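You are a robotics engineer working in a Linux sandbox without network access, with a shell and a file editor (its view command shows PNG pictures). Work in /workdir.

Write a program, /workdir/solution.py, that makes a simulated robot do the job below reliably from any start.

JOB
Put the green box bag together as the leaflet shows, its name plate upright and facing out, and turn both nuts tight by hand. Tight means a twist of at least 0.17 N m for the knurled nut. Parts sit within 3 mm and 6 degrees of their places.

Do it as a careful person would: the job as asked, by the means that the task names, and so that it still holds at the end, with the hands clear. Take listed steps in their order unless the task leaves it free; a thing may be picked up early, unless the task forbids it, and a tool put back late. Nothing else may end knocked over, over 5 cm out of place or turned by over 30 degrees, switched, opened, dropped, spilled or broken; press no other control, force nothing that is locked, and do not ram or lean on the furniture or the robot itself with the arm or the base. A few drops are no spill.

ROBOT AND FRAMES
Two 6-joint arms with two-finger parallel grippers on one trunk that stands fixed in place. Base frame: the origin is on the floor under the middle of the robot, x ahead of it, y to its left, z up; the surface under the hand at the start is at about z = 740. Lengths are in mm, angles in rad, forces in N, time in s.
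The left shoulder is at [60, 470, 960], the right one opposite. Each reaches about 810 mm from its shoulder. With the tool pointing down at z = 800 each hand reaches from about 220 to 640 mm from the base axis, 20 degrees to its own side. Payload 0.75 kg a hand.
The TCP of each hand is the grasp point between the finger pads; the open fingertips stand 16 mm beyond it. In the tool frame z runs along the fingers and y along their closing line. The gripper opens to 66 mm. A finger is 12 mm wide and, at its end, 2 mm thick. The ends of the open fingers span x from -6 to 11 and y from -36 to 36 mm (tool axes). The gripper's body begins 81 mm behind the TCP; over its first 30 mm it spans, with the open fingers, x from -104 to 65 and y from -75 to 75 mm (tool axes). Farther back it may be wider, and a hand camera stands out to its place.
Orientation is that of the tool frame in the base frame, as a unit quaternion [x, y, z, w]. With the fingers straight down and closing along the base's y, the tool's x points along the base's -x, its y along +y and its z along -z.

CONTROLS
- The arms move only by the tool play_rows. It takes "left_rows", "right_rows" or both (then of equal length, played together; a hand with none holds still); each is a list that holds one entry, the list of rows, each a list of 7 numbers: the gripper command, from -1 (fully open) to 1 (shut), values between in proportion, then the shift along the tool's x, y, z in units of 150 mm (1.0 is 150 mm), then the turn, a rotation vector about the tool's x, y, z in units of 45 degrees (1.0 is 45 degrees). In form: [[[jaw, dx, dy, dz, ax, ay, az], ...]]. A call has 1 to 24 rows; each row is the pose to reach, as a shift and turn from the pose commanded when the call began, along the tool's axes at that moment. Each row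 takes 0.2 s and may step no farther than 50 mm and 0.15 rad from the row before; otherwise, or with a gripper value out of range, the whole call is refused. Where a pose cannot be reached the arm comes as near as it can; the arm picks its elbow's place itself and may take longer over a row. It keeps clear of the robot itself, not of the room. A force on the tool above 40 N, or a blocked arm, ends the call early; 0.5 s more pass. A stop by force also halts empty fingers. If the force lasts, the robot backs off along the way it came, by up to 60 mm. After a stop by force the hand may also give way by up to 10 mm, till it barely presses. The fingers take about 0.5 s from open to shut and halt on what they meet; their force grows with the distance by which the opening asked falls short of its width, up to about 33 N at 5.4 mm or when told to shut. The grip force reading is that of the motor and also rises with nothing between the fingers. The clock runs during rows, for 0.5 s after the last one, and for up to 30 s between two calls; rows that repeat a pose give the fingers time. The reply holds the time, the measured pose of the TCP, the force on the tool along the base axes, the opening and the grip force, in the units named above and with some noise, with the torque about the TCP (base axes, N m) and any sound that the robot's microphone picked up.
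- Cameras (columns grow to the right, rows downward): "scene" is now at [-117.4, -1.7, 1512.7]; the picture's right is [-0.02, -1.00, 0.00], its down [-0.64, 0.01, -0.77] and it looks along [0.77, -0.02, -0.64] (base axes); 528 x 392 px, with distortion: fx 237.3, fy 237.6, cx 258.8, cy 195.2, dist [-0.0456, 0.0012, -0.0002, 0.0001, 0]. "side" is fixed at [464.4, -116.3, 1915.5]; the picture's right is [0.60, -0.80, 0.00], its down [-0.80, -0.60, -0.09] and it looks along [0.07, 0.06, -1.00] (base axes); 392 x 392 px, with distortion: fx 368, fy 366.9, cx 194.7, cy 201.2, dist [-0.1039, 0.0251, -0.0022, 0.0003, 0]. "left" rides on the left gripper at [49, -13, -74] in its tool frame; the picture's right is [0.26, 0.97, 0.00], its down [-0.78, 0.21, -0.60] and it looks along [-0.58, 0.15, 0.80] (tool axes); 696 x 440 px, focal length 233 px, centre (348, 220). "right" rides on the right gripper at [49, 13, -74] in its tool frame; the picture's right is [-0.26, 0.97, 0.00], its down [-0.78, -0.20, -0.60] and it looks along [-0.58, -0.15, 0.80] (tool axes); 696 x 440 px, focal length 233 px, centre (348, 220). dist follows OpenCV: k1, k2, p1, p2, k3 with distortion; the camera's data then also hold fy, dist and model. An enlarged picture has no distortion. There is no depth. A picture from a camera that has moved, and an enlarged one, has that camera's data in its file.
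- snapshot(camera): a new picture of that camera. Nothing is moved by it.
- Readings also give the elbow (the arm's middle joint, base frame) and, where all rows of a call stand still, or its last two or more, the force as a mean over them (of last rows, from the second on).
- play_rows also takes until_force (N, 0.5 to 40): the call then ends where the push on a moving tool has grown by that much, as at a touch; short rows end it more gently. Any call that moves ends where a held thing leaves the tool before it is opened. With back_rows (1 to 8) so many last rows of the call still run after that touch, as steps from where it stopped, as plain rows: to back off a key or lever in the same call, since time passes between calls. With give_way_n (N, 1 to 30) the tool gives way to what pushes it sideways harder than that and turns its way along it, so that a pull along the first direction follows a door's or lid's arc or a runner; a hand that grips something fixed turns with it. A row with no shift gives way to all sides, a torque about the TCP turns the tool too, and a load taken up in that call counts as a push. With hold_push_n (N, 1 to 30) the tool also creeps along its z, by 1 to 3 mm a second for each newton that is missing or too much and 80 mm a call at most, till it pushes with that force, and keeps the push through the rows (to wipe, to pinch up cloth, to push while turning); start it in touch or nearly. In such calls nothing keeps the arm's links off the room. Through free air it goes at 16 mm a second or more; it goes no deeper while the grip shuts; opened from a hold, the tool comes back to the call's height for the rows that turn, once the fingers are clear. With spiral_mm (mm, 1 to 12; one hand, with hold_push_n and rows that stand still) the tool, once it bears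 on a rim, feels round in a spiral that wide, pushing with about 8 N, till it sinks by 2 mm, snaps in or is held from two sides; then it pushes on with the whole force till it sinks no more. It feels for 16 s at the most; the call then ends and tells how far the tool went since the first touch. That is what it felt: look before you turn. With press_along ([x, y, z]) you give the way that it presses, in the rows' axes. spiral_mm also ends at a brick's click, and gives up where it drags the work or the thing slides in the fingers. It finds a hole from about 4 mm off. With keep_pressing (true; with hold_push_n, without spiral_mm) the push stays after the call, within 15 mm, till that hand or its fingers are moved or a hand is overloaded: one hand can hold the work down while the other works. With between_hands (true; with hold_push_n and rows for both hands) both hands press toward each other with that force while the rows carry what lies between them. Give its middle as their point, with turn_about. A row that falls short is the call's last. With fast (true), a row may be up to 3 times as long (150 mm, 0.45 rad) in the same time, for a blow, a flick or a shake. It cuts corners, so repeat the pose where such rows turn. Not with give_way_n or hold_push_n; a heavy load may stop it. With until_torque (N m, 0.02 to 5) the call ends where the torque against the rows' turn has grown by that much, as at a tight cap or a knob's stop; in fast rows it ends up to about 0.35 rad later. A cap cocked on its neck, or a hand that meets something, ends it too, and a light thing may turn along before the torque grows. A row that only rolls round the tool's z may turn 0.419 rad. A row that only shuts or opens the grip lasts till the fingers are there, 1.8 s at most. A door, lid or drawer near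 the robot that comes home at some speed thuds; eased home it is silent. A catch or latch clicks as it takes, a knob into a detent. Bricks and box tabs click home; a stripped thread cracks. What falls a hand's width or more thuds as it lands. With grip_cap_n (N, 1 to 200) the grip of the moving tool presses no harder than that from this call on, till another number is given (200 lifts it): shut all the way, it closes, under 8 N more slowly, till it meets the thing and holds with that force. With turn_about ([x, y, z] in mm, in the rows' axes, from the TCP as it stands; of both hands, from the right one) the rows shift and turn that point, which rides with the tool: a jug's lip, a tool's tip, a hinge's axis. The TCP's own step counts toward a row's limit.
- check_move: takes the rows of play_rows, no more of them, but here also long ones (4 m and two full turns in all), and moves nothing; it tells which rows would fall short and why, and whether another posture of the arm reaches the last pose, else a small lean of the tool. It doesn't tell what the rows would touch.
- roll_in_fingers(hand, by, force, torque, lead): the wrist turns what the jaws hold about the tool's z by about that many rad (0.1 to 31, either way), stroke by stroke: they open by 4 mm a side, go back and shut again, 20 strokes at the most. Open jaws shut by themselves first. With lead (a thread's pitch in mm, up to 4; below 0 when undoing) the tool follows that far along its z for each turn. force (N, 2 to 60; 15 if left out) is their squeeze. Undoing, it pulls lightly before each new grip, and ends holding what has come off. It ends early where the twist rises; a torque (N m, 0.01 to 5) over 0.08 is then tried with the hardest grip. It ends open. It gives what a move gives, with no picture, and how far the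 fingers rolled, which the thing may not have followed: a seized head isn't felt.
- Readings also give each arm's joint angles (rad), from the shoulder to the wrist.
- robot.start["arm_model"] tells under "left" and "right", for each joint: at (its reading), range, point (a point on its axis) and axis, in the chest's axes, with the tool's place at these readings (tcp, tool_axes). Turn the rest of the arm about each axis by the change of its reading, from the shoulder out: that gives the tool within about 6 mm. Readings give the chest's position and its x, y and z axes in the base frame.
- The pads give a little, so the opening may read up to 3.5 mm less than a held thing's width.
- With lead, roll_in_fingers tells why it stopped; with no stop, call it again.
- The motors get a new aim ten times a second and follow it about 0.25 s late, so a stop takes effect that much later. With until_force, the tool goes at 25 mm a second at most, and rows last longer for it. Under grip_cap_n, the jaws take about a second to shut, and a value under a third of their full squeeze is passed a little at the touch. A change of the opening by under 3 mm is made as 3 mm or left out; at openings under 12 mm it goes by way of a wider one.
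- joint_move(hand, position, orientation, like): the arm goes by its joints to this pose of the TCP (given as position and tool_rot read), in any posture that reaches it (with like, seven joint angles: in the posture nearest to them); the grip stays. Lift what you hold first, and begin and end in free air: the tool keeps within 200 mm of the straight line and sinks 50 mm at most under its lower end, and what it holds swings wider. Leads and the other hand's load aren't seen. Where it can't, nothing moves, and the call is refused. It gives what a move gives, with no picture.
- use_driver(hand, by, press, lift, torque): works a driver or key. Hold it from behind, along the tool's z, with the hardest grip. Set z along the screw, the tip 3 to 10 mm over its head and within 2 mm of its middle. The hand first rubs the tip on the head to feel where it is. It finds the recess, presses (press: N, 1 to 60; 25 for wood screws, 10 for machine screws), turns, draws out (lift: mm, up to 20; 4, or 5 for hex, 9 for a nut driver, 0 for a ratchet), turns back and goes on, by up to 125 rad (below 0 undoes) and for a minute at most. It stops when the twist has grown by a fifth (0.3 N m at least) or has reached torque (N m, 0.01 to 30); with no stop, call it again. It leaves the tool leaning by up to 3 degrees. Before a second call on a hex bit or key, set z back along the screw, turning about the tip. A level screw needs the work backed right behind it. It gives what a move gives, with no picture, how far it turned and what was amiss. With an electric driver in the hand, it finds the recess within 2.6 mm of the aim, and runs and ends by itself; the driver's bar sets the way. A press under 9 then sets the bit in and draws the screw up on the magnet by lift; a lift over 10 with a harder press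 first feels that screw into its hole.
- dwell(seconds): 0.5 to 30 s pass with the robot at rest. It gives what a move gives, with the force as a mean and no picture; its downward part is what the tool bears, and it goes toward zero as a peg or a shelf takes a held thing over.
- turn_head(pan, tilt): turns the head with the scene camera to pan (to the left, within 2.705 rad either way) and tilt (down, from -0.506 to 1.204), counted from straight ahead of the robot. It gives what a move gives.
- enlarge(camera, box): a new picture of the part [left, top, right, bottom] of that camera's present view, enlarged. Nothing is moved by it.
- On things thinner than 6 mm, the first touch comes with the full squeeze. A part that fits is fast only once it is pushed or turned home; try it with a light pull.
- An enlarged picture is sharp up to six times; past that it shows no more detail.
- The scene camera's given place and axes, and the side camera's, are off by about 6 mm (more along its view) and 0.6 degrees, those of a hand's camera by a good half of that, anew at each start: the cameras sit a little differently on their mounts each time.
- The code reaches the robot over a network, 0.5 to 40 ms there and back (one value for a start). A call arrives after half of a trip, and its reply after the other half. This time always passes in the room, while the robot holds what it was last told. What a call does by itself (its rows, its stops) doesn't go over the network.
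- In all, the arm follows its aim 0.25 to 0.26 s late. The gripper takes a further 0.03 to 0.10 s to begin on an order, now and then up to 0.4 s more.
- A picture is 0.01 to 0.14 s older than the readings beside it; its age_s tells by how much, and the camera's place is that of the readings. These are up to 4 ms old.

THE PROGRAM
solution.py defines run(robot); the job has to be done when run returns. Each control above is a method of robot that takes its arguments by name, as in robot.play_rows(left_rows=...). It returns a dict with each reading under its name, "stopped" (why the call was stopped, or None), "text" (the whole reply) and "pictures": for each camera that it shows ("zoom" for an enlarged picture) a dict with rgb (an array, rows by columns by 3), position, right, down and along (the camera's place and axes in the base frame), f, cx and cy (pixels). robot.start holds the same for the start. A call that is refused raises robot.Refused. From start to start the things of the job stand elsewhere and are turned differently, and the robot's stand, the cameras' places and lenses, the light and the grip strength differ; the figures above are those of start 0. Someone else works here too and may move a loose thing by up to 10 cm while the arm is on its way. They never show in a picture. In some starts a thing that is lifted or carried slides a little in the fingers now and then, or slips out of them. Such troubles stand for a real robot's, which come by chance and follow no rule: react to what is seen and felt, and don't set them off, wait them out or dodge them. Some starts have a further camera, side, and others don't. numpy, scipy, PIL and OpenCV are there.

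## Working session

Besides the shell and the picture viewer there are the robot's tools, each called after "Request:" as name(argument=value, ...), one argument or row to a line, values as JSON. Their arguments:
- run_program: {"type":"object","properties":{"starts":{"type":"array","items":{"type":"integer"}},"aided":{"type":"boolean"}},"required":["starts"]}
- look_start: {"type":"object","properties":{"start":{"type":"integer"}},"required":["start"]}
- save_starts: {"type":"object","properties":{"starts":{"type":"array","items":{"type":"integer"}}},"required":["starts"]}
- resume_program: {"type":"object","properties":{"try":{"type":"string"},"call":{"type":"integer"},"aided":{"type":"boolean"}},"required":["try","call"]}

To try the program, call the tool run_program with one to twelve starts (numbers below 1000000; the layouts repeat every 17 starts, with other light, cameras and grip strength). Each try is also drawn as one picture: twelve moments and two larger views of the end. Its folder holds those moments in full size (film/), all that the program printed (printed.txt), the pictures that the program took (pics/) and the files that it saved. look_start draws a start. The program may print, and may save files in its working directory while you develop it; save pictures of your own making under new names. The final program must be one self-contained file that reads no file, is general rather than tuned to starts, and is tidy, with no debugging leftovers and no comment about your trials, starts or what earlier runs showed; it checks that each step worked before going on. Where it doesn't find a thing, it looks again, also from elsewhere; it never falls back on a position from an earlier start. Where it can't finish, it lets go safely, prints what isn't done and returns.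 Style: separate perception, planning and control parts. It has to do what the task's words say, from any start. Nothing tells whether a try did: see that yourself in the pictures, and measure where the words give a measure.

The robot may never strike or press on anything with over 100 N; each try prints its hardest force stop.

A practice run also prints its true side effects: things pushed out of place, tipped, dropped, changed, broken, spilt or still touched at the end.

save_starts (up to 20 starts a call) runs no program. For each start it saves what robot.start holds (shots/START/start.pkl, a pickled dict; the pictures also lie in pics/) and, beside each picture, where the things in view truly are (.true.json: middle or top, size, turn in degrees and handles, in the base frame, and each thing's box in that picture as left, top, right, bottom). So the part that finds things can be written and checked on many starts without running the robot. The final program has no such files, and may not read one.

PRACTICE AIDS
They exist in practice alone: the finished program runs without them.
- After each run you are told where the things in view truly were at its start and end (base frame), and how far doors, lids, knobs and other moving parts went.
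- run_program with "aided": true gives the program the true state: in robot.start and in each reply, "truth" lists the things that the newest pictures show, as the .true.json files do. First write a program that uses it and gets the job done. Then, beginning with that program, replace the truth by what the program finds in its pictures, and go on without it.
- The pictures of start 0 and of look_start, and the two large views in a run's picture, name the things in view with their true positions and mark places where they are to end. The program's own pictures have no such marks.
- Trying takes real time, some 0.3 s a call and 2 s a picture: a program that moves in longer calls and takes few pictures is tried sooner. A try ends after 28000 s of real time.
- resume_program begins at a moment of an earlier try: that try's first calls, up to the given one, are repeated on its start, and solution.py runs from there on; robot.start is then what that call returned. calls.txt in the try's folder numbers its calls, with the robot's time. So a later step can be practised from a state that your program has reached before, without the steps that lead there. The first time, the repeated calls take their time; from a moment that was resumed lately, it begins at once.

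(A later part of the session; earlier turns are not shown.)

```bash
cd /workdir && cat src/m_job.py
```

```text
# =============================================================================
# The job: finding things
# =============================================================================

VIEWS = (((300, 230, 1040), -35), ((420, 300, 1020), -85), ((330, 90, 1020), 10))


class Finder:
    """Looks for things with all the cameras."""

    def __init__(self, world, eyes, hands):
        self.world, self.eyes, self.hands = world, eyes, hands

    def look_round(self, wanted=None):
        """Looks at the table from above with each free hand, until a wanted thing is found; returns the pictures."""
        pictures = []
        for hand in (hand for hand in self.hands.values() if not hand.part):
            side = SIDE[hand.name]
            for place, yaw in VIEWS:
                if not (wanted and self.world.knows(wanted)):
                    hand.arm.travel(pose(np.multiply(place, (1, side, 1)), pointing_down(side * yaw * DEG, 10 * DEG)))
                    pictures.append(self.eyes.look_about(hand.name))
            hand.park()
        return pictures

    def _add_view(self, pictures, point, radius, height):
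        """Adds a hand camera's picture of what lies round a point, from a side that the pictures don't have yet."""
        sights = []
        for picture in pictures:
            with self.world.as_in(picture):
                sights.append(unit(self.world.place(picture.camera)[:3, 3] - point))
        hand, tool = viewing_pose(self.world, point, radius, height, sights)
        if hand:
            self.hands[hand].arm.travel(tool)
            room = np.vstack([circle(*point[:2], z, radius) for z in (TABLE, point[2] + 20)])
            pictures.append(self.eyes.picture(hand, room))
            self.hands[hand].park()

    def _overviews(self, name):
        """Pictures of where a part may have fallen, and then of the whole table."""
        near = np.r_[np.clip(apply(self.world.last_place[name], kind_of(name).shape.middle)[:2], *WORK_AREA), TABLE]
        pictures = [self.eyes.picture("scene", circle(*near, 170), 0)]
        for _ in range(2):
            self._add_view(pictures, near, 140, 210)
        yield pictures
        yield self.eyes.table_pictures() + self.look_round()

    def _search(self, name):
        """Takes close looks at the spots where a part seems to be, until it is made out."""
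        shape = kind_of(name).shape
        radius = norm(shape.high - shape.low) / 2
        for overview in self._overviews(name):
            spots = self.eyes.likely_spots(name, overview)
            close = [[self.eyes.picture("scene", circle(*spot, radius), 15)] for spot in spots]
            for count, least in ((3, 0.78), (4, 0.7)):
                for spot, pictures in zip(spots, close):
                    for _ in range(count - len(pictures)):
                        self._add_view(pictures, spot, radius + 12, 55 + 1.3 * radius)
                    if self.eyes.identify(name, pictures, least):
                        return

    def height_in_bag(self, name):
        """How far above its seat a part is; None if it isn't there. The lining shows well only from close by."""
        seated = apply(self.world.place("bag") @ SEATS[name], kind_of(name).shape.cloud)
        pictures = [self.eyes.picture("scene", np.vstack([self.eyes.outline(["bag"]), seated]), 12)]
        if name == "lining":
            self._add_view(pictures, apply(self.world.place("bag"), BAG_TOP * UP), 100, 110)
        return self.eyes.height_in_bag(name, pictures[-1])

    def _note_if_seated(self, name):
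        """A part that is found over its seat may be part of the way in."""
        world = self.world
        offs = [inverse(seat_of(world, name) @ turned) @ world.place(name) for turned in ways_round(name)]
        off = min(offs, key=lambda one: abs(yaw_of(one)))
        engaged = fit_of(name).entry - off[2, 3] > (1 if name in NUTS else 5)
        if engaged and norm(off[:2, 3]) < 3 and max(tilt_of(off), abs(yaw_of(off)) / 3) < 6 * DEG:
            world.put(name, raised(SEATS[name], max(off[2, 3], 0)), spread(0.7, 1.5, 0.7, 0.5), "bag")

    def find(self, name):
        """Makes sure that a thing's place is known. A part that has fallen may have dropped into its seat."""
        world = self.world
        if world.knows(name):
            return
        has_seat = name in SEATS and all(host == "bag" or world.in_bag(host) for host in fit_of(name).hosts)
        if name not in world.upset:
            self.look_round(name)
        elif has_seat and self.height_in_bag(name) is not None:
            world.upset.remove(name)
        if not world.knows(name):
            self._search(name)
            if not world.knows(name):
                raise Setback(f"the {name} isn't found")
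            if has_seat:
                self._note_if_seated(name)


# =============================================================================
# The job: its steps
# =============================================================================

ATTEMPTS, SAME_SETBACKS = 16, 6


class Job:
    def __init__(self, robot):
        self.world = World(np.eye(4))
        self.link = Link(robot, self.world)
        self.link.call("turn_head", pan=0.0, tilt=0.8)
        scene = self.link.call("snapshot", camera="scene")["pictures"]["scene"]
        self.eyes = Eyes(self.link, self.world, dict(robot.start["pictures"], scene=scene))
        self.world.put("scene camera", self.eyes.whole["scene"].given, spread(6, 6, 0.6, 0.6))
        self.hands = {name: Hand(self.link, self.world, self.eyes, name) for name in HANDS}
        self.finder = Finder(self.world, self.eyes, self.hands)
        self.failed_grips, self.insertions = [], 0

    def survey(self):
        for hand in self.hands.values():
            hand.arm.jump(HOME[hand.name])
        self.eyes.review_table()
        self.finder.look_round()

    def locate(self, name):
        """Brings the table up to date, and makes sure of the bag and of one part. Of two loose twins, the one on the
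        left is the first."""
        world, twin = self.world, name.replace("1", "2")
        if not (self._holder_of(name) and world.knows("bag")):
            self.eyes.review_table()
        self.finder.find("bag")
        self.finder.find(name)
        if name != twin and all(world.knows(one) and world.parent[one] is None for one in (name, twin)):
            if world.place(name)[1, 3] < world.place(twin)[1, 3]:
                world.swap(name, twin)

    # --- moving things --------------------------------------------------------------------------------------

    def _holder_of(self, name):
        return next((hand for hand in self.hands.values() if hand.part == name), None)

    def _planner(self, name):
        """A grip that has failed twice isn't tried again."""
        return Planner(self.world, name, [one for one in self.failed_grips if self.failed_grips.count(one) > 1])

    def _picks(self, planner):
        """The ways to have a part in hand: as it is held, or as it can be taken."""
        hand = self._holder_of(planner.name)
        if not hand:
            return planner.picks(self.world.place(planner.name))
        hand.grip = hand.present_grip()
        return [Carry(0.0, hand.name, hand.grip)]

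    def _take(self, name, carry):
        if not carry.hand:
            raise Setback(f"no way is found to move the {name}")
        hand = self.hands[carry.hand]
        if not hand.part:
            self.failed_grips.append((carry.hand, carry.grip))
            hand.take(name, carry.grip)
            self.failed_grips, self.insertions = [], 0
        return hand

    def _move(self, name, carry):
        hand = self._take(name, carry)
        hand.set_down(carry.goal)
        hand.park()

    def _work_free(self, planner):
        """For a part that no hand can take where it lies: pushes it out of its corner, or else takes the bag away."""
        world, name = self.world, planner.name
        hand, tool, way = planner.push(world.place(name))
        if hand:
            return self.hands[hand].push(name, tool, way)
        hemmed_in = in_work_place(name, world.place(name)) and not self._bag_is_to_move()
        if hemmed_in and world.place(name)[2, 3] < TABLE + 40 and not world.in_bag("rim"):
            mover = self._planner("bag")
            self._move("bag", mover.anywhere(self._picks(mover)))
        world.lose(name)
        raise Setback(f"no hand gets at the {name}")

    def _put_aside(self, name):
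        """Moves a part to a free place; if it can be, to one from which it gets to its seat."""
        planner, saved = self._planner(name), self.world.snapshot()
        picks = self._picks(planner)
        if not picks:
            return self._work_free(planner)
        if self._bag_is_to_move():
            self.world.put("bag", WORK_PLACE, np.zeros(6))
        carry = planner.relay(picks)
        self.world.restore(saved)
        self._move(name, carry if carry.hand else planner.anywhere(picks))

    def _bag_is_to_move(self):
        """Once the rim is on, the bag has no wall left to take it by."""
        off = step_between(self.world.place("bag"), WORK_PLACE)
        return (norm(off[:3]) > 35 or norm(off[3:]) > 12 * DEG) and not self.world.in_bag("rim")

    def bring_bag(self):
        """Clears the work place, and sets the bag there."""
        world = self.world
        for _ in range(len(THINGS)):
            held = next((hand.part for hand in self.hands.values() if hand.part), None)
            for name in {held or "bag", *world.upset}:
                self.locate(name)
            if not held and not self._bag_is_to_move():
                return
            in_the_way = [name for name in world.things()
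                          if name in SEATS and not world.in_bag(name) and in_work_place(name, world.place(name))]
            name = held or (*in_the_way, "bag")[0]
            if name == "bag":
                planner = self._planner(name)
                self._move(name, planner.to_place(self._picks(planner), WORK_PLACE))
            else:
                self._put_aside(name)
        raise Setback("the bag doesn't get to the work place")

    def _seating(self, hand):
        """How the part that a hand holds can go to its seat, as it lies in the fingers now."""
        planner, (slid, swung), planned = self._planner(hand.part), hand.slip(), hand.grip
        carry = planner.seating(hand.name, hand.present_grip())
        if not carry.hand and slid < 6 and swung < 4 * DEG:
            carry = planner.seating(hand.name, planned)
        return carry if hand.holds(planned) and self.insertions < 3 else Carry()

    def bring_in(self, name):
        """Takes a part and puts it in, if need be by way of other places on the table."""
        for _ in range(6):
            hand = self._holder_of(name)
            if not hand:
                carry = self._planner(name).to_seat(self.world.place(name))
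                hand = self._take(name, carry) if carry.hand else None
            carry = self._seating(hand) if hand else Carry()
            if carry.hand:
                hand.grip, self.insertions = carry.grip, self.insertions + 1
                (ThreadStart if name in NUTS else Insertion)(hand, carry.goal).run()
                return hand
            self._put_aside(name)
            self.locate(name)
        raise Setback(f"the {name} can't be taken in a way that gets it to its place")

    def clear_hands(self):
        for hand in self.hands.values():
            hand.back_off()

    # --- the steps ------------------------------------------------------------------------------------------

    def check_seated(self, name, hand):
        """Makes sure that a part is down in its seat, and presses it there if it sticks."""
        world = self.world
        for presses in range(3):
            if presses:
                hand.press_on(name, 12.0)
                hand.withdraw(name)
            hand.park()
            height = self.finder.height_in_bag(name)
            if height is None:
                world.lose(name)
                raise Setback(f"the {name} isn't seen in its place")
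            if min(norm(step_between(SEATS[name] @ way, world.local[name])[3:]) for way in ways_round(name)) > 45 * DEG:
                break
            if height < 2.8:
                return
        world.attach(name, None)
        raise Setback(f"the {name} doesn't sit as it should")

    def _nearer_hand(self, name):
        return self.hands["left" if seat_of(self.world, name)[1, 3] > 0 else "right"]

    def fit(self, name):
        self.locate(name)
        if self._bag_is_to_move():
            self.bring_bag()
        hand = self._nearer_hand(name) if self.world.in_bag(name) else self.bring_in(name)
        if name in NUTS:
            NutTurning(hand, name).run_down()
            hand.park()
        else:
            self.check_seated(name, hand)

    def tighten(self, nut):
        """One hand turns the nut, while the other keeps the bag from turning along."""
        self.locate(nut)
        if not self.world.in_bag(nut):
            self.fit(nut)
        hand = self._nearer_hand(nut)
        helper, turning = self.hands[other(hand.name)], NutTurning(hand, nut)
        turning.come()
        helper.steady_bag(nut)
        turning.tighten()
        helper.arm.open_to(WIDEST)
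        helper.withdraw("handle")
        self.clear_hands()

    def let_go(self):
        """Leaves nothing in the hands."""
        for hand in self.hands.values():
            if hand.part:
                planner = self._planner(hand.part)
                self._move(hand.part, planner.anywhere(self._picks(planner)))

    def persist(self, step, *arguments):
        """Tries a step until it works, unless it keeps failing in the same way; tells whether it worked."""
        setbacks = []
        while len(setbacks) < ATTEMPTS and not any(setbacks.count(one) == SAME_SETBACKS for one in setbacks):
            try:
                if setbacks:
                    self.clear_hands()
                step(*arguments)
                return True
            except (Setback, ArithmeticError, LookupError, ValueError) as setback:
                print(f"Setback: {setback}")
                setbacks.append(str(setback))
        return False

    def run(self):
        steps = [("look over the table", self.survey), ("bring the bag within reach", self.bring_bag),
                 *((f"fit the {name}", self.fit, name) for name in SEATS),
                 *((f"tighten the {nut}", self.tighten, nut) for nut in NUTS)]
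        while steps and self.persist(*steps[0][1:]):
            del steps[0]
        if steps:
            self.persist(self.let_go)
            self.persist(self.clear_hands)
            print("Not done: " + ", ".join(step[0] for step in steps))
        else:
            print("Done: the bag is put together, and both nuts are tight")


def run(robot):
    Job(robot).run()
```

```bash
cd /workdir && mkdir -p old && cp solution.py old/solution_final_a.py && md5sum solution.py
```

```text
b4f7d7dd5be1d261bb3c713dc9377072  solution.py
```

Request:
run_program(
  starts=[200,201,202,203,204,205,206,207,208,209,210,211],
)

```text
start 200: the program ran to its end; ended at 1647 s after 909 calls; force stops 0; side effects: none; picture: runs/041_start200/film.png
truly, at the start (base frame, mm): bag lining middle [309.0, 310.0, 788.0], turned -3.0 degrees; divider middle [575.0, 312.0, 791.0], turned -70.0 degrees; divider middle [599.0, 248.0, 791.0], turned -70.0 degrees; mirror panel middle [624.0, 181.0, 790.0], turned -70.0 degrees; name plate middle [648.0, 117.0, 762.0], turned -70.0 degrees; bag rim middle [552.0, -357.0, 757.0], turned -87.0 degrees; bag handle middle [651.0, -321.0, 776.0], turned -87.0 degrees; leather washer middle [444.0, -82.0, 744.0], turned -18.0 degrees; leather washer middle [434.0, -185.0, 744.0], turned -55.0 degrees; knurled nut middle [453.0, 103.0, 751.0], turned -84.0 degrees; knurled nut middle [233.0, 137.0, 751.0], turned 117.0 degrees; box bag middle [516.0, -50.0, 807.0], turned -90.0 degrees; rim rest middle [552.0, -357.0, 747.0], turned -87.0 degrees
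truly, at the end (base frame, mm): bag lining middle [261.0, 4.0, 797.0], turned -91.0 degrees; divider middle [262.0, 38.0, 798.0], turned -1.0 degrees; divider middle [261.0, -30.0, 798.0], turned -1.0 degrees; mirror panel middle [262.0, 3.0, 797.0], turned -91.0 degrees; name plate middle [223.0, 5.0, 825.0], turned -91.0 degrees; bag rim middle [262.0, 5.0, 847.0], turned 89.0 degrees; bag handle middle [261.0, 5.0, 886.0], turned 89.0 degrees; leather washer middle [263.0, 99.0, 860.0], turned -107.0 degrees; leather washer middle [259.0, -90.0, 860.0], turned 126.0 degrees; knurled nut middle [259.0, -90.0, 876.0], turned -15.0 degrees; knurled nut middle [263.0, 100.0, 875.0], turned 103.0 degrees
Done: the bag is put together, and both nuts are tight

start 201: the program ran to its end; ended at 1878 s after 969 calls; force stops 0; side effects: none; picture: runs/041_start201/film.png
truly, at the start (base frame, mm): bag lining middle [671.0, 134.0, 788.0], turned -54.0 degrees; divider middle [620.0, 475.0, 791.0], turned -101.0 degrees; divider middle [607.0, 408.0, 791.0], turned -101.0 degrees; mirror panel middle [593.0, 337.0, 790.0], turned -101.0 degrees; name plate middle [580.0, 271.0, 762.0], turned -101.0 degrees; bag rim middle [665.0, -121.0, 757.0], turned -71.0 degrees; bag handle middle [493.0, -237.0, 776.0], turned 59.0 degrees; leather washer middle [427.0, -32.0, 744.0], turned 15.0 degrees; leather washer middle [327.0, -136.0, 744.0], turned -129.0 degrees; knurled nut middle [365.0, 130.0, 751.0], turned 74.0 degrees; knurled nut middle [434.0, 414.0, 751.0], turned -30.0 degrees; box bag middle [516.0, 50.0, 807.0], turned -90.0 degrees
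truly, at the end (base frame, mm): bag lining middle [259.0, -1.0, 797.0], turned -92.0 degrees; divider middle [260.0, 33.0, 798.0], turned -2.0 degrees; divider middle [258.0, -35.0, 798.0], turned -2.0 degrees; mirror panel middle [259.0, -1.0, 797.0], turned -92.0 degrees; name plate middle [221.0, 0.0, 826.0], turned -92.0 degrees; bag rim middle [259.0, -2.0, 848.0], turned 89.0 degrees; bag handle middle [232.0, 3.0, 887.0], turned 71.0 degrees; leather washer middle [262.0, 93.0, 861.0], turned -15.0 degrees; leather washer middle [246.0, -60.0, 757.0], turned 91.0 degrees; knurled nut middle [256.0, -96.0, 876.0], turned 83.0 degrees; knurled nut middle [262.0, 94.0, 876.0], turned 150.0 degrees
Setback: the plate isn't held the way that was planned
Setback: the nut 2 isn't where it was
Setback: the right hand doesn't see the handle
Setback: the right hand doesn't see the handle
Setback: the right hand doesn't see the handle
Setback: the right hand doesn't see the handle
Setback: the right hand doesn't see the handle
Setback: the right hand doesn't see the handle
Not done: tighten the nut 1, tighten the nut 2

start 202: the program ran to its end; ended at 1926 s after 1134 calls; force stops 0; side effects: none; picture: runs/041_start202/film.png
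truly, at the start (base frame, mm): bag lining middle [662.0, 196.0, 788.0], turned -114.0 degrees; divider middle [522.0, 273.0, 791.0], turned -89.0 degrees; divider middle [523.0, 205.0, 791.0], turned -89.0 degrees; mirror panel middle [524.0, 133.0, 790.0], turned -89.0 degrees; name plate middle [525.0, 65.0, 762.0], turned -89.0 degrees; bag rim middle [527.0, -430.0, 757.0], turned -101.0 degrees; bag handle middle [719.0, -292.0, 776.0], turned 95.0 degrees; leather washer middle [415.0, -333.0, 744.0], turned 83.0 degrees; leather washer middle [622.0, -272.0, 744.0], turned 6.0 degrees; knurled nut middle [384.0, 9.0, 751.0], turned -146.0 degrees; knurled nut middle [447.0, 30.0, 751.0], turned 64.0 degrees; panel holder middle [523.0, 171.0, 752.0], turned -89.0 degrees; box bag middle [516.0, -150.0, 807.0], turned -90.0 degrees
truly, at the end (base frame, mm): bag lining middle [268.0, 9.0, 797.0], turned 89.0 degrees; divider middle [269.0, 43.0, 798.0], turned 0.0 degrees; divider middle [268.0, -25.0, 798.0], turned -1.0 degrees; mirror panel middle [269.0, 9.0, 797.0], turned -91.0 degrees; name plate middle [230.0, 9.0, 826.0], turned -91.0 degrees; bag rim middle [268.0, 9.0, 847.0], turned -90.0 degrees; bag handle middle [267.0, 9.0, 886.0], turned -91.0 degrees; leather washer middle [267.0, -86.0, 860.0], turned -104.0 degrees; leather washer middle [269.0, 104.0, 860.0], turned -9.0 degrees; knurled nut middle [269.0, 104.0, 876.0], turned -177.0 degrees; knurled nut middle [267.0, -86.0, 876.0], turned 162.0 degrees
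Setback: the lining can't be lined up with its place
Setback: the lining can't be lined up with its place
Setback: the right hand doesn't see the washer 2
Done: the bag is put together, and both nuts are tight

start 203: the program ran to its end; ended at 1716 s after 915 calls; force stops 0; side effects: none; picture: runs/041_start203/film.png
truly, at the start (base frame, mm): bag lining middle [606.0, 202.0, 788.0], turned 175.0 degrees; divider middle [414.0, 399.0, 791.0], turned -75.0 degrees; divider middle [432.0, 334.0, 791.0], turned -75.0 degrees; mirror panel middle [451.0, 264.0, 790.0], turned -75.0 degrees; name plate middle [469.0, 199.0, 762.0], turned -75.0 degrees; bag rim middle [489.0, -264.0, 757.0], turned -97.0 degrees; bag handle middle [631.0, -225.0, 776.0], turned -76.0 degrees; leather washer middle [583.0, 71.0, 744.0], turned -107.0 degrees; leather washer middle [231.0, -323.0, 744.0], turned 149.0 degrees; knurled nut middle [224.0, 231.0, 751.0], turned -66.0 degrees; knurled nut middle [333.0, 264.0, 751.0], turned -82.0 degrees; panel holder middle [441.0, 301.0, 752.0], turned -75.0 degrees; box bag middle [466.0, 0.0, 807.0], turned -90.0 degrees; rim rest middle [489.0, -264.0, 747.0], turned -97.0 degrees
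truly, at the end (base frame, mm): bag lining middle [271.0, 13.0, 797.0], turned -90.0 degrees; divider middle [271.0, 47.0, 798.0], turned 0.0 degrees; divider middle [271.0, -22.0, 798.0], turned 0.0 degrees; mirror panel middle [271.0, 12.0, 797.0], turned -90.0 degrees; name plate middle [232.0, 13.0, 825.0], turned -90.0 degrees; bag rim middle [271.0, 14.0, 847.0], turned 90.0 degrees; bag handle middle [269.0, 13.0, 887.0], turned 90.0 degrees; leather washer middle [270.0, 108.0, 860.0], turned -165.0 degrees; leather washer middle [269.0, -82.0, 860.0], turned 61.0 degrees; knurled nut middle [270.0, -82.0, 876.0], turned -125.0 degrees; knurled nut middle [270.0, 108.0, 876.0], turned -23.0 degrees
Setback: no hand gets at the nut 2
Done: the bag is put together, and both nuts are tight

start 204: the program ran to its end; ended at 1680 s after 960 calls; force stops 0; side effects: none; picture: runs/041_start204/film.png
truly, at the start (base frame, mm): bag lining middle [601.0, 64.0, 788.0], turned 71.0 degrees; divider middle [478.0, 378.0, 791.0], turned -86.0 degrees; divider middle [483.0, 311.0, 791.0], turned -86.0 degrees; mirror panel middle [489.0, 239.0, 790.0], turned -86.0 degrees; name plate middle [494.0, 171.0, 762.0], turned -86.0 degrees; bag rim middle [503.0, -300.0, 757.0], turned -75.0 degrees; bag handle middle [678.0, -349.0, 776.0], turned 79.0 degrees; leather washer middle [564.0, -83.0, 744.0], turned -166.0 degrees; leather washer middle [387.0, -253.0, 744.0], turned 99.0 degrees; knurled nut middle [414.0, 168.0, 751.0], turned 87.0 degrees; knurled nut middle [387.0, 238.0, 751.0], turned 168.0 degrees; box bag middle [466.0, -50.0, 807.0], turned -90.0 degrees; rim rest middle [503.0, -300.0, 747.0], turned -75.0 degrees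; panel holder middle [486.0, 277.0, 752.0], turned -86.0 degrees
truly, at the end (base frame, mm): bag lining middle [260.0, 4.0, 797.0], turned -93.0 degrees; divider middle [262.0, 38.0, 798.0], turned -3.0 degrees; divider middle [259.0, -30.0, 798.0], turned -3.0 degrees; mirror panel middle [261.0, 5.0, 797.0], turned -93.0 degrees; name plate middle [222.0, 5.0, 825.0], turned -93.0 degrees; bag rim middle [260.0, 4.0, 847.0], turned 87.0 degrees; bag handle middle [259.0, 4.0, 886.0], turned 87.0 degrees; leather washer middle [264.0, 99.0, 860.0], turned 132.0 degrees; leather washer middle [254.0, -91.0, 860.0], turned -83.0 degrees; knurled nut middle [255.0, -91.0, 876.0], turned -126.0 degrees; knurled nut middle [264.0, 99.0, 876.0], turned 156.0 degrees
Done: the bag is put together, and both nuts are tight

start 205: the program ran to its end; ended at 1595 s after 900 calls; force stops 0; side effects: none; picture: runs/041_start205/film.png
truly, at the start (base frame, mm): bag lining middle [583.0, 115.0, 788.0], turned -83.0 degrees; divider middle [475.0, 372.0, 791.0], turned -100.0 degrees; divider middle [462.0, 305.0, 791.0], turned -100.0 degrees; mirror panel middle [449.0, 234.0, 790.0], turned -100.0 degrees; name plate middle [437.0, 167.0, 762.0], turned -100.0 degrees; bag rim middle [448.0, -338.0, 757.0], turned -90.0 degrees; bag handle middle [596.0, -384.0, 776.0], turned -54.0 degrees; leather washer middle [280.0, -220.0, 744.0], turned -94.0 degrees; leather washer middle [655.0, -175.0, 744.0], turned -83.0 degrees; knurled nut middle [329.0, 106.0, 751.0], turned -43.0 degrees; knurled nut middle [254.0, 134.0, 751.0], turned 4.0 degrees; box bag middle [466.0, -50.0, 807.0], turned -90.0 degrees; panel holder middle [456.0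, 272.0, 752.0], turned -100.0 degrees; rim rest middle [448.0, -338.0, 747.0], turned -90.0 degrees
truly, at the end (base frame, mm): bag lining middle [250.0, 6.0, 797.0], turned -92.0 degrees; divider middle [251.0, 41.0, 798.0], turned -2.0 degrees; divider middle [249.0, -28.0, 798.0], turned -2.0 degrees; mirror panel middle [250.0, 6.0, 797.0], turned -92.0 degrees; name plate middle [212.0, 8.0, 825.0], turned -92.0 degrees; bag rim middle [250.0, 7.0, 847.0], turned 88.0 degrees; bag handle middle [249.0, 7.0, 886.0], turned -92.0 degrees; leather washer middle [246.0, -88.0, 860.0], turned 87.0 degrees; leather washer middle [253.0, 102.0, 860.0], turned -85.0 degrees; knurled nut middle [253.0, 102.0, 876.0], turned -25.0 degrees; knurled nut middle [246.0, -88.0, 876.0], turned -132.0 degrees
Done: the bag is put together, and both nuts are tight

start 206: the program ran to its end; ended at 1550 s after 882 calls; force stops 0; side effects: none; picture: runs/041_start206/film.png
truly, at the start (base frame, mm): bag lining middle [588.0, 159.0, 788.0], turned 85.0 degrees; divider middle [457.0, 359.0, 791.0], turned -93.0 degrees; divider middle [454.0, 291.0, 791.0], turned -93.0 degrees; mirror panel middle [451.0, 219.0, 790.0], turned -93.0 degrees; name plate middle [448.0, 151.0, 762.0], turned -93.0 degrees; bag rim middle [414.0, -318.0, 757.0], turned -67.0 degrees; bag handle middle [654.0, -138.0, 776.0], turned 94.0 degrees; leather washer middle [533.0, -350.0, 744.0], turned -54.0 degrees; leather washer middle [620.0, -328.0, 744.0], turned 160.0 degrees; knurled nut middle [383.0, -4.0, 751.0], turned -18.0 degrees; knurled nut middle [343.0, 99.0, 751.0], turned -4.0 degrees; box bag middle [466.0, -50.0, 807.0], turned -90.0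 degrees; panel holder middle [453.0, 257.0, 752.0], turned -93.0 degrees; rim rest middle [414.0, -318.0, 747.0], turned -67.0 degrees
truly, at the end (base frame, mm): bag lining middle [265.0, -3.0, 797.0], turned 88.0 degrees; divider middle [266.0, 31.0, 798.0], turned -1.0 degrees; divider middle [264.0, -37.0, 798.0], turned -1.0 degrees; mirror panel middle [266.0, -3.0, 797.0], turned -92.0 degrees; name plate middle [227.0, -3.0, 825.0], turned -92.0 degrees; bag rim middle [265.0, -3.0, 847.0], turned -91.0 degrees; bag handle middle [265.0, -4.0, 887.0], turned 88.0 degrees; leather washer middle [262.0, -98.0, 860.0], turned 123.0 degrees; leather washer middle [268.0, 91.0, 860.0], turned 164.0 degrees; knurled nut middle [263.0, -98.0, 876.0], turned -83.0 degrees; knurled nut middle [268.0, 91.0, 876.0], turned 39.0 degrees
Done: the bag is put together, and both nuts are tight

start 207: the program ran to its end; ended at 1615 s after 905 calls; force stops 0; side effects: none; picture: runs/041_start207/film.png
truly, at the start (base frame, mm): bag lining middle [599.0, 172.0, 788.0], turned 144.0 degrees; divider middle [392.0, 278.0, 791.0], turned -83.0 degrees; divider middle [401.0, 211.0, 791.0], turned -83.0 degrees; mirror panel middle [410.0, 140.0, 790.0], turned -83.0 degrees; name plate middle [419.0, 72.0, 762.0], turned -83.0 degrees; bag rim middle [416.0, -352.0, 757.0], turned -104.0 degrees; bag handle middle [563.0, -286.0, 776.0], turned -86.0 degrees; leather washer middle [622.0, -232.0, 744.0], turned 41.0 degrees; leather washer middle [319.0, -195.0, 744.0], turned 73.0 degrees; knurled nut middle [263.0, -13.0, 751.0], turned 49.0 degrees; knurled nut middle [317.0, 200.0, 751.0], turned 123.0 degrees; box bag middle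 [466.0, -100.0, 807.0], turned -90.0 degrees; panel holder middle [406.0, 177.0, 752.0], turned -83.0 degrees; rim rest middle [416.0, -352.0, 747.0], turned -104.0 degrees
truly, at the end (base frame, mm): bag lining middle [256.0, 2.0, 796.0], turned 87.0 degrees; divider middle [258.0, 37.0, 798.0], turned -2.0 degrees; divider middle [254.0, -32.0, 798.0], turned -3.0 degrees; mirror panel middle [257.0, 2.0, 797.0], turned -93.0 degrees; name plate middle [218.0, 4.0, 825.0], turned -93.0 degrees; bag rim middle [256.0, 3.0, 847.0], turned -93.0 degrees; bag handle middle [255.0, 2.0, 886.0], turned -93.0 degrees; leather washer middle [251.0, -92.0, 860.0], turned 94.0 degrees; leather washer middle [261.0, 97.0, 860.0], turned -26.0 degrees; knurled nut middle [261.0, 97.0, 875.0], turned 57.0 degrees; knurled nut middle [251.0, -92.0, 876.0], turned 48.0 degrees
Setback: the left hand doesn't see the nut 1
Done: the bag is put together, and both nuts are tight

start 208: the program ran to its end; ended at 1671 s after 914 calls; force stops 0; side effects: none; picture: runs/041_start208/film.png
truly, at the start (base frame, mm): bag lining middle [594.0, 210.0, 788.0], turned 16.0 degrees; divider middle [466.0, 395.0, 791.0], turned -98.0 degrees; divider middle [457.0, 328.0, 791.0], turned -98.0 degrees; mirror panel middle [447.0, 256.0, 790.0], turned -98.0 degrees; name plate middle [437.0, 189.0, 762.0], turned -98.0 degrees; bag rim middle [566.0, -291.0, 757.0], turned -75.0 degrees; bag handle middle [701.0, -202.0, 776.0], turned 84.0 degrees; leather washer middle [565.0, 55.0, 744.0], turned -76.0 degrees; leather washer middle [548.0, -98.0, 744.0], turned 128.0 degrees; knurled nut middle [261.0, 43.0, 751.0], turned 165.0 degrees; knurled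 nut middle [263.0, 231.0, 751.0], turned 172.0 degrees; box bag middle [466.0, 0.0, 807.0], turned -90.0 degrees; panel holder middle [452.0, 294.0, 752.0], turned -98.0 degrees; rim rest middle [566.0, -291.0, 747.0], turned -75.0 degrees
truly, at the end (base frame, mm): bag lining middle [267.0, 14.0, 797.0], turned 89.0 degrees; divider middle [268.0, 49.0, 798.0], turned -1.0 degrees; divider middle [267.0, -20.0, 798.0], turned -1.0 degrees; mirror panel middle [268.0, 14.0, 797.0], turned -91.0 degrees; name plate middle [229.0, 15.0, 825.0], turned -91.0 degrees; bag rim middle [267.0, 15.0, 847.0], turned 89.0 degrees; bag handle middle [267.0, 14.0, 886.0], turned -92.0 degrees; leather washer middle [269.0, 109.0, 860.0], turned -134.0 degrees; leather washer middle [264.0, -81.0, 860.0], turned -84.0 degrees; knurled nut middle [269.0, 109.0, 875.0], turned 143.0 degrees; knurled nut middle [265.0, -81.0, 876.0], turned 110.0 degrees
Setback: the right hand doesn't see the washer 2
Done: the bag is put together, and both nuts are tight

start 209: the program ran to its end; ended at 1803 s after 1019 calls; force stops 8, the hardest at 46 N; side effects: none; picture: runs/041_start209/film.png
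truly, at the start (base frame, mm): bag lining middle [608.0, 251.0, 788.0], turned 93.0 degrees; divider middle [469.0, 488.0, 791.0], turned -82.0 degrees; divider middle [478.0, 421.0, 791.0], turned -82.0 degrees; mirror panel middle [488.0, 350.0, 790.0], turned -82.0 degrees; name plate middle [497.0, 282.0, 762.0], turned -82.0 degrees; bag rim middle [485.0, -254.0, 757.0], turned -107.0 degrees; bag handle middle [618.0, -158.0, 776.0], turned -79.0 degrees; leather washer middle [685.0, -225.0, 744.0], turned -77.0 degrees; leather washer middle [557.0, -4.0, 744.0], turned -163.0 degrees; knurled nut middle [481.0, 215.0, 751.0], turned 162.0 degrees; knurled nut middle [328.0, 241.0, 751.0], turned -159.0 degrees; box bag middle [466.0, 50.0, 807.0], turned -90.0 degrees; panel holder middle [483.0, 387.0, 752.0], turned -82.0 degrees; rim rest middle [485.0, -254.0, 747.0], turned -107.0 degrees
truly, at the end (base frame, mm): bag lining middle [255.0, 10.0, 797.0], turned -103.0 degrees; divider middle [263.0, 43.0, 798.0], turned -13.0 degrees; divider middle [248.0, -24.0, 798.0], turned -13.0 degrees; mirror panel middle [256.0, 9.0, 797.0], turned -103.0 degrees; name plate middle [218.0, 18.0, 825.0], turned -103.0 degrees; bag rim middle [255.0, 11.0, 847.0], turned -103.0 degrees; bag handle middle [255.0, 11.0, 886.0], turned 77.0 degrees; leather washer middle [234.0, -82.0, 860.0], turned 62.0 degrees; knurled nut middle [234.0, -82.0, 876.0], turned 142.0 degrees; knurled nut middle [276.0, 103.0, 876.0], turned 6.0 degrees
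Setback: the left arm was stopped: stopped in row 11 (left hand): the held thing left the tool; the commanded pose is now the measured one
Setback: the left arm was stopped: stopped in row 7 (left hand): the force on the tool passed its limit at 44 N (the readings are from after the stop); the commanded pose is now the measured one
Setback: the left arm was stopped: stopped in row 11 (left hand): the force on the tool passed its limit at 46 N (the readings are from after the stop); the commanded pose is now the measured one
Setback: the left arm was stopped: stopped in row 10 (left hand): the force on the tool passed its limit at 40 N (the readings are from after the stop); the commanded pose is now the measured one
Setback: the left arm was stopped: stopped in row 11 (left hand): the force on the tool passed its limit at 40 N (the readings are from after the stop); the commanded pose is now the measured one
Setback: the left arm was stopped: stopped in row 11 (left hand): the force on the tool passed its limit at 40 N (the readings are from after the stop); the commanded pose is now the measured one
Setback: the left arm was stopped: stopped in row 11 (left hand): the force on the tool passed its limit at 40 N (the readings are from after the stop); the commanded pose is now the measured one
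Setback: the left arm was stopped: stopped in row 11 (left hand): the force on the tool passed its limit at 40 N (the readings are from after the stop); the commanded pose is now the measured one
Setback: the left arm was stopped: stopped in row 11 (left hand): the force on the tool passed its limit at 40 N (the readings are from after the stop); the commanded pose is now the measured one
Setback: the left arm was stopped: stopped in row 10 (left hand): the held thing left the tool; the commanded pose is now the measured one
Done: the bag is put together, and both nuts are tight

start 210: the program ran to its end; ended at 1701 s after 974 calls; force stops 0; side effects: none; picture: runs/041_start210/film.png
truly, at the start (base frame, mm): bag lining middle [600.0, 43.0, 788.0], turned -101.0 degrees; divider middle [550.0, 381.0, 791.0], turned -101.0 degrees; divider middle [537.0, 314.0, 791.0], turned -101.0 degrees; mirror panel middle [524.0, 243.0, 790.0], turned -101.0 degrees; name plate middle [511.0, 177.0, 762.0], turned -101.0 degrees; bag rim middle [526.0, -354.0, 757.0], turned -86.0 degrees; bag handle middle [286.0, -89.0, 776.0], turned -87.0 degrees; leather washer middle [642.0, -166.0, 744.0], turned 48.0 degrees; leather washer middle [379.0, -247.0, 744.0], turned 67.0 degrees; knurled nut middle [380.0, -73.0, 751.0], turned 72.0 degrees; knurled nut middle [365.0, 197.0, 751.0], turned -173.0 degrees; panel holder middle [531.0, 281.0, 752.0], turned -101.0 degrees; box bag middle [466.0, -50.0, 807.0], turned -90.0 degrees
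truly, at the end (base frame, mm): bag lining middle [261.0, 12.0, 797.0], turned -92.0 degrees; divider middle [261.0, 46.0, 798.0], turned -2.0 degrees; divider middle [259.0, -22.0, 798.0], turned -1.0 degrees; mirror panel middle [261.0, 12.0, 797.0], turned -92.0 degrees; name plate middle [223.0, 13.0, 825.0], turned -91.0 degrees; bag rim middle [262.0, 13.0, 847.0], turned 89.0 degrees; bag handle middle [260.0, 12.0, 886.0], turned -91.0 degrees; leather washer middle [263.0, 107.0, 860.0], turned 21.0 degrees; leather washer middle [258.0, -83.0, 860.0], turned -116.0 degrees; knurled nut middle [259.0, -82.0, 876.0], turned 13.0 degrees; knurled nut middle [263.0, 108.0, 876.0], turned -112.0 degrees
Setback: the left hand doesn't see the nut 1
Done: the bag is put together, and both nuts are tight

start 211: the program ran to its end; ended at 1722 s after 974 calls; force stops 0; side effects: none; picture: runs/041_start211/film.png
truly, at the start (base frame, mm): bag lining middle [291.0, 301.0, 788.0], turned 169.0 degrees; divider middle [571.0, 272.0, 791.0], turned -99.0 degrees; divider middle [560.0, 205.0, 791.0], turned -99.0 degrees; mirror panel middle [549.0, 134.0, 790.0], turned -99.0 degrees; name plate middle [539.0, 67.0, 762.0], turned -99.0 degrees; bag rim middle [373.0, -364.0, 757.0], turned -88.0 degrees; bag handle middle [684.0, -414.0, 776.0], turned 132.0 degrees; leather washer middle [646.0, -161.0, 744.0], turned 144.0 degrees; knurled nut middle [331.0, -49.0, 751.0], turned 102.0 degrees; knurled nut middle [445.0, 186.0, 751.0], turned 162.0 degrees; box bag middle [466.0, -100.0, 807.0], turned -90.0 degrees; rim rest middle [373.0, -364.0, 747.0], turned -88.0 degrees; peg board middle [450.0, 985.0, 747.0], turned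 -90.0 degrees
truly, at the end (base frame, mm): bag lining middle [265.0, 9.0, 797.0], turned 88.0 degrees; divider middle [266.0, 43.0, 798.0], turned -2.0 degrees; divider middle [264.0, -26.0, 798.0], turned -2.0 degrees; mirror panel middle [265.0, 8.0, 797.0], turned -92.0 degrees; name plate middle [228.0, 10.0, 826.0], turned -92.0 degrees; bag rim middle [266.0, 10.0, 847.0], turned -92.0 degrees; bag handle middle [265.0, 9.0, 886.0], turned -92.0 degrees; leather washer middle [268.0, 104.0, 860.0], turned 148.0 degrees; leather washer middle [263.0, -86.0, 860.0], turned -44.0 degrees; knurled nut middle [263.0, -86.0, 876.0], turned -53.0 degrees; knurled nut middle [268.0, 104.0, 876.0], turned 150.0 degrees; rim rest middle [373.0, -364.0, 747.0], turned -88.0 degrees
Setback: the left hand doesn't see the mirror
Setback: the left hand doesn't see the mirror
Done: the bag is put together, and both nuts are tight
```

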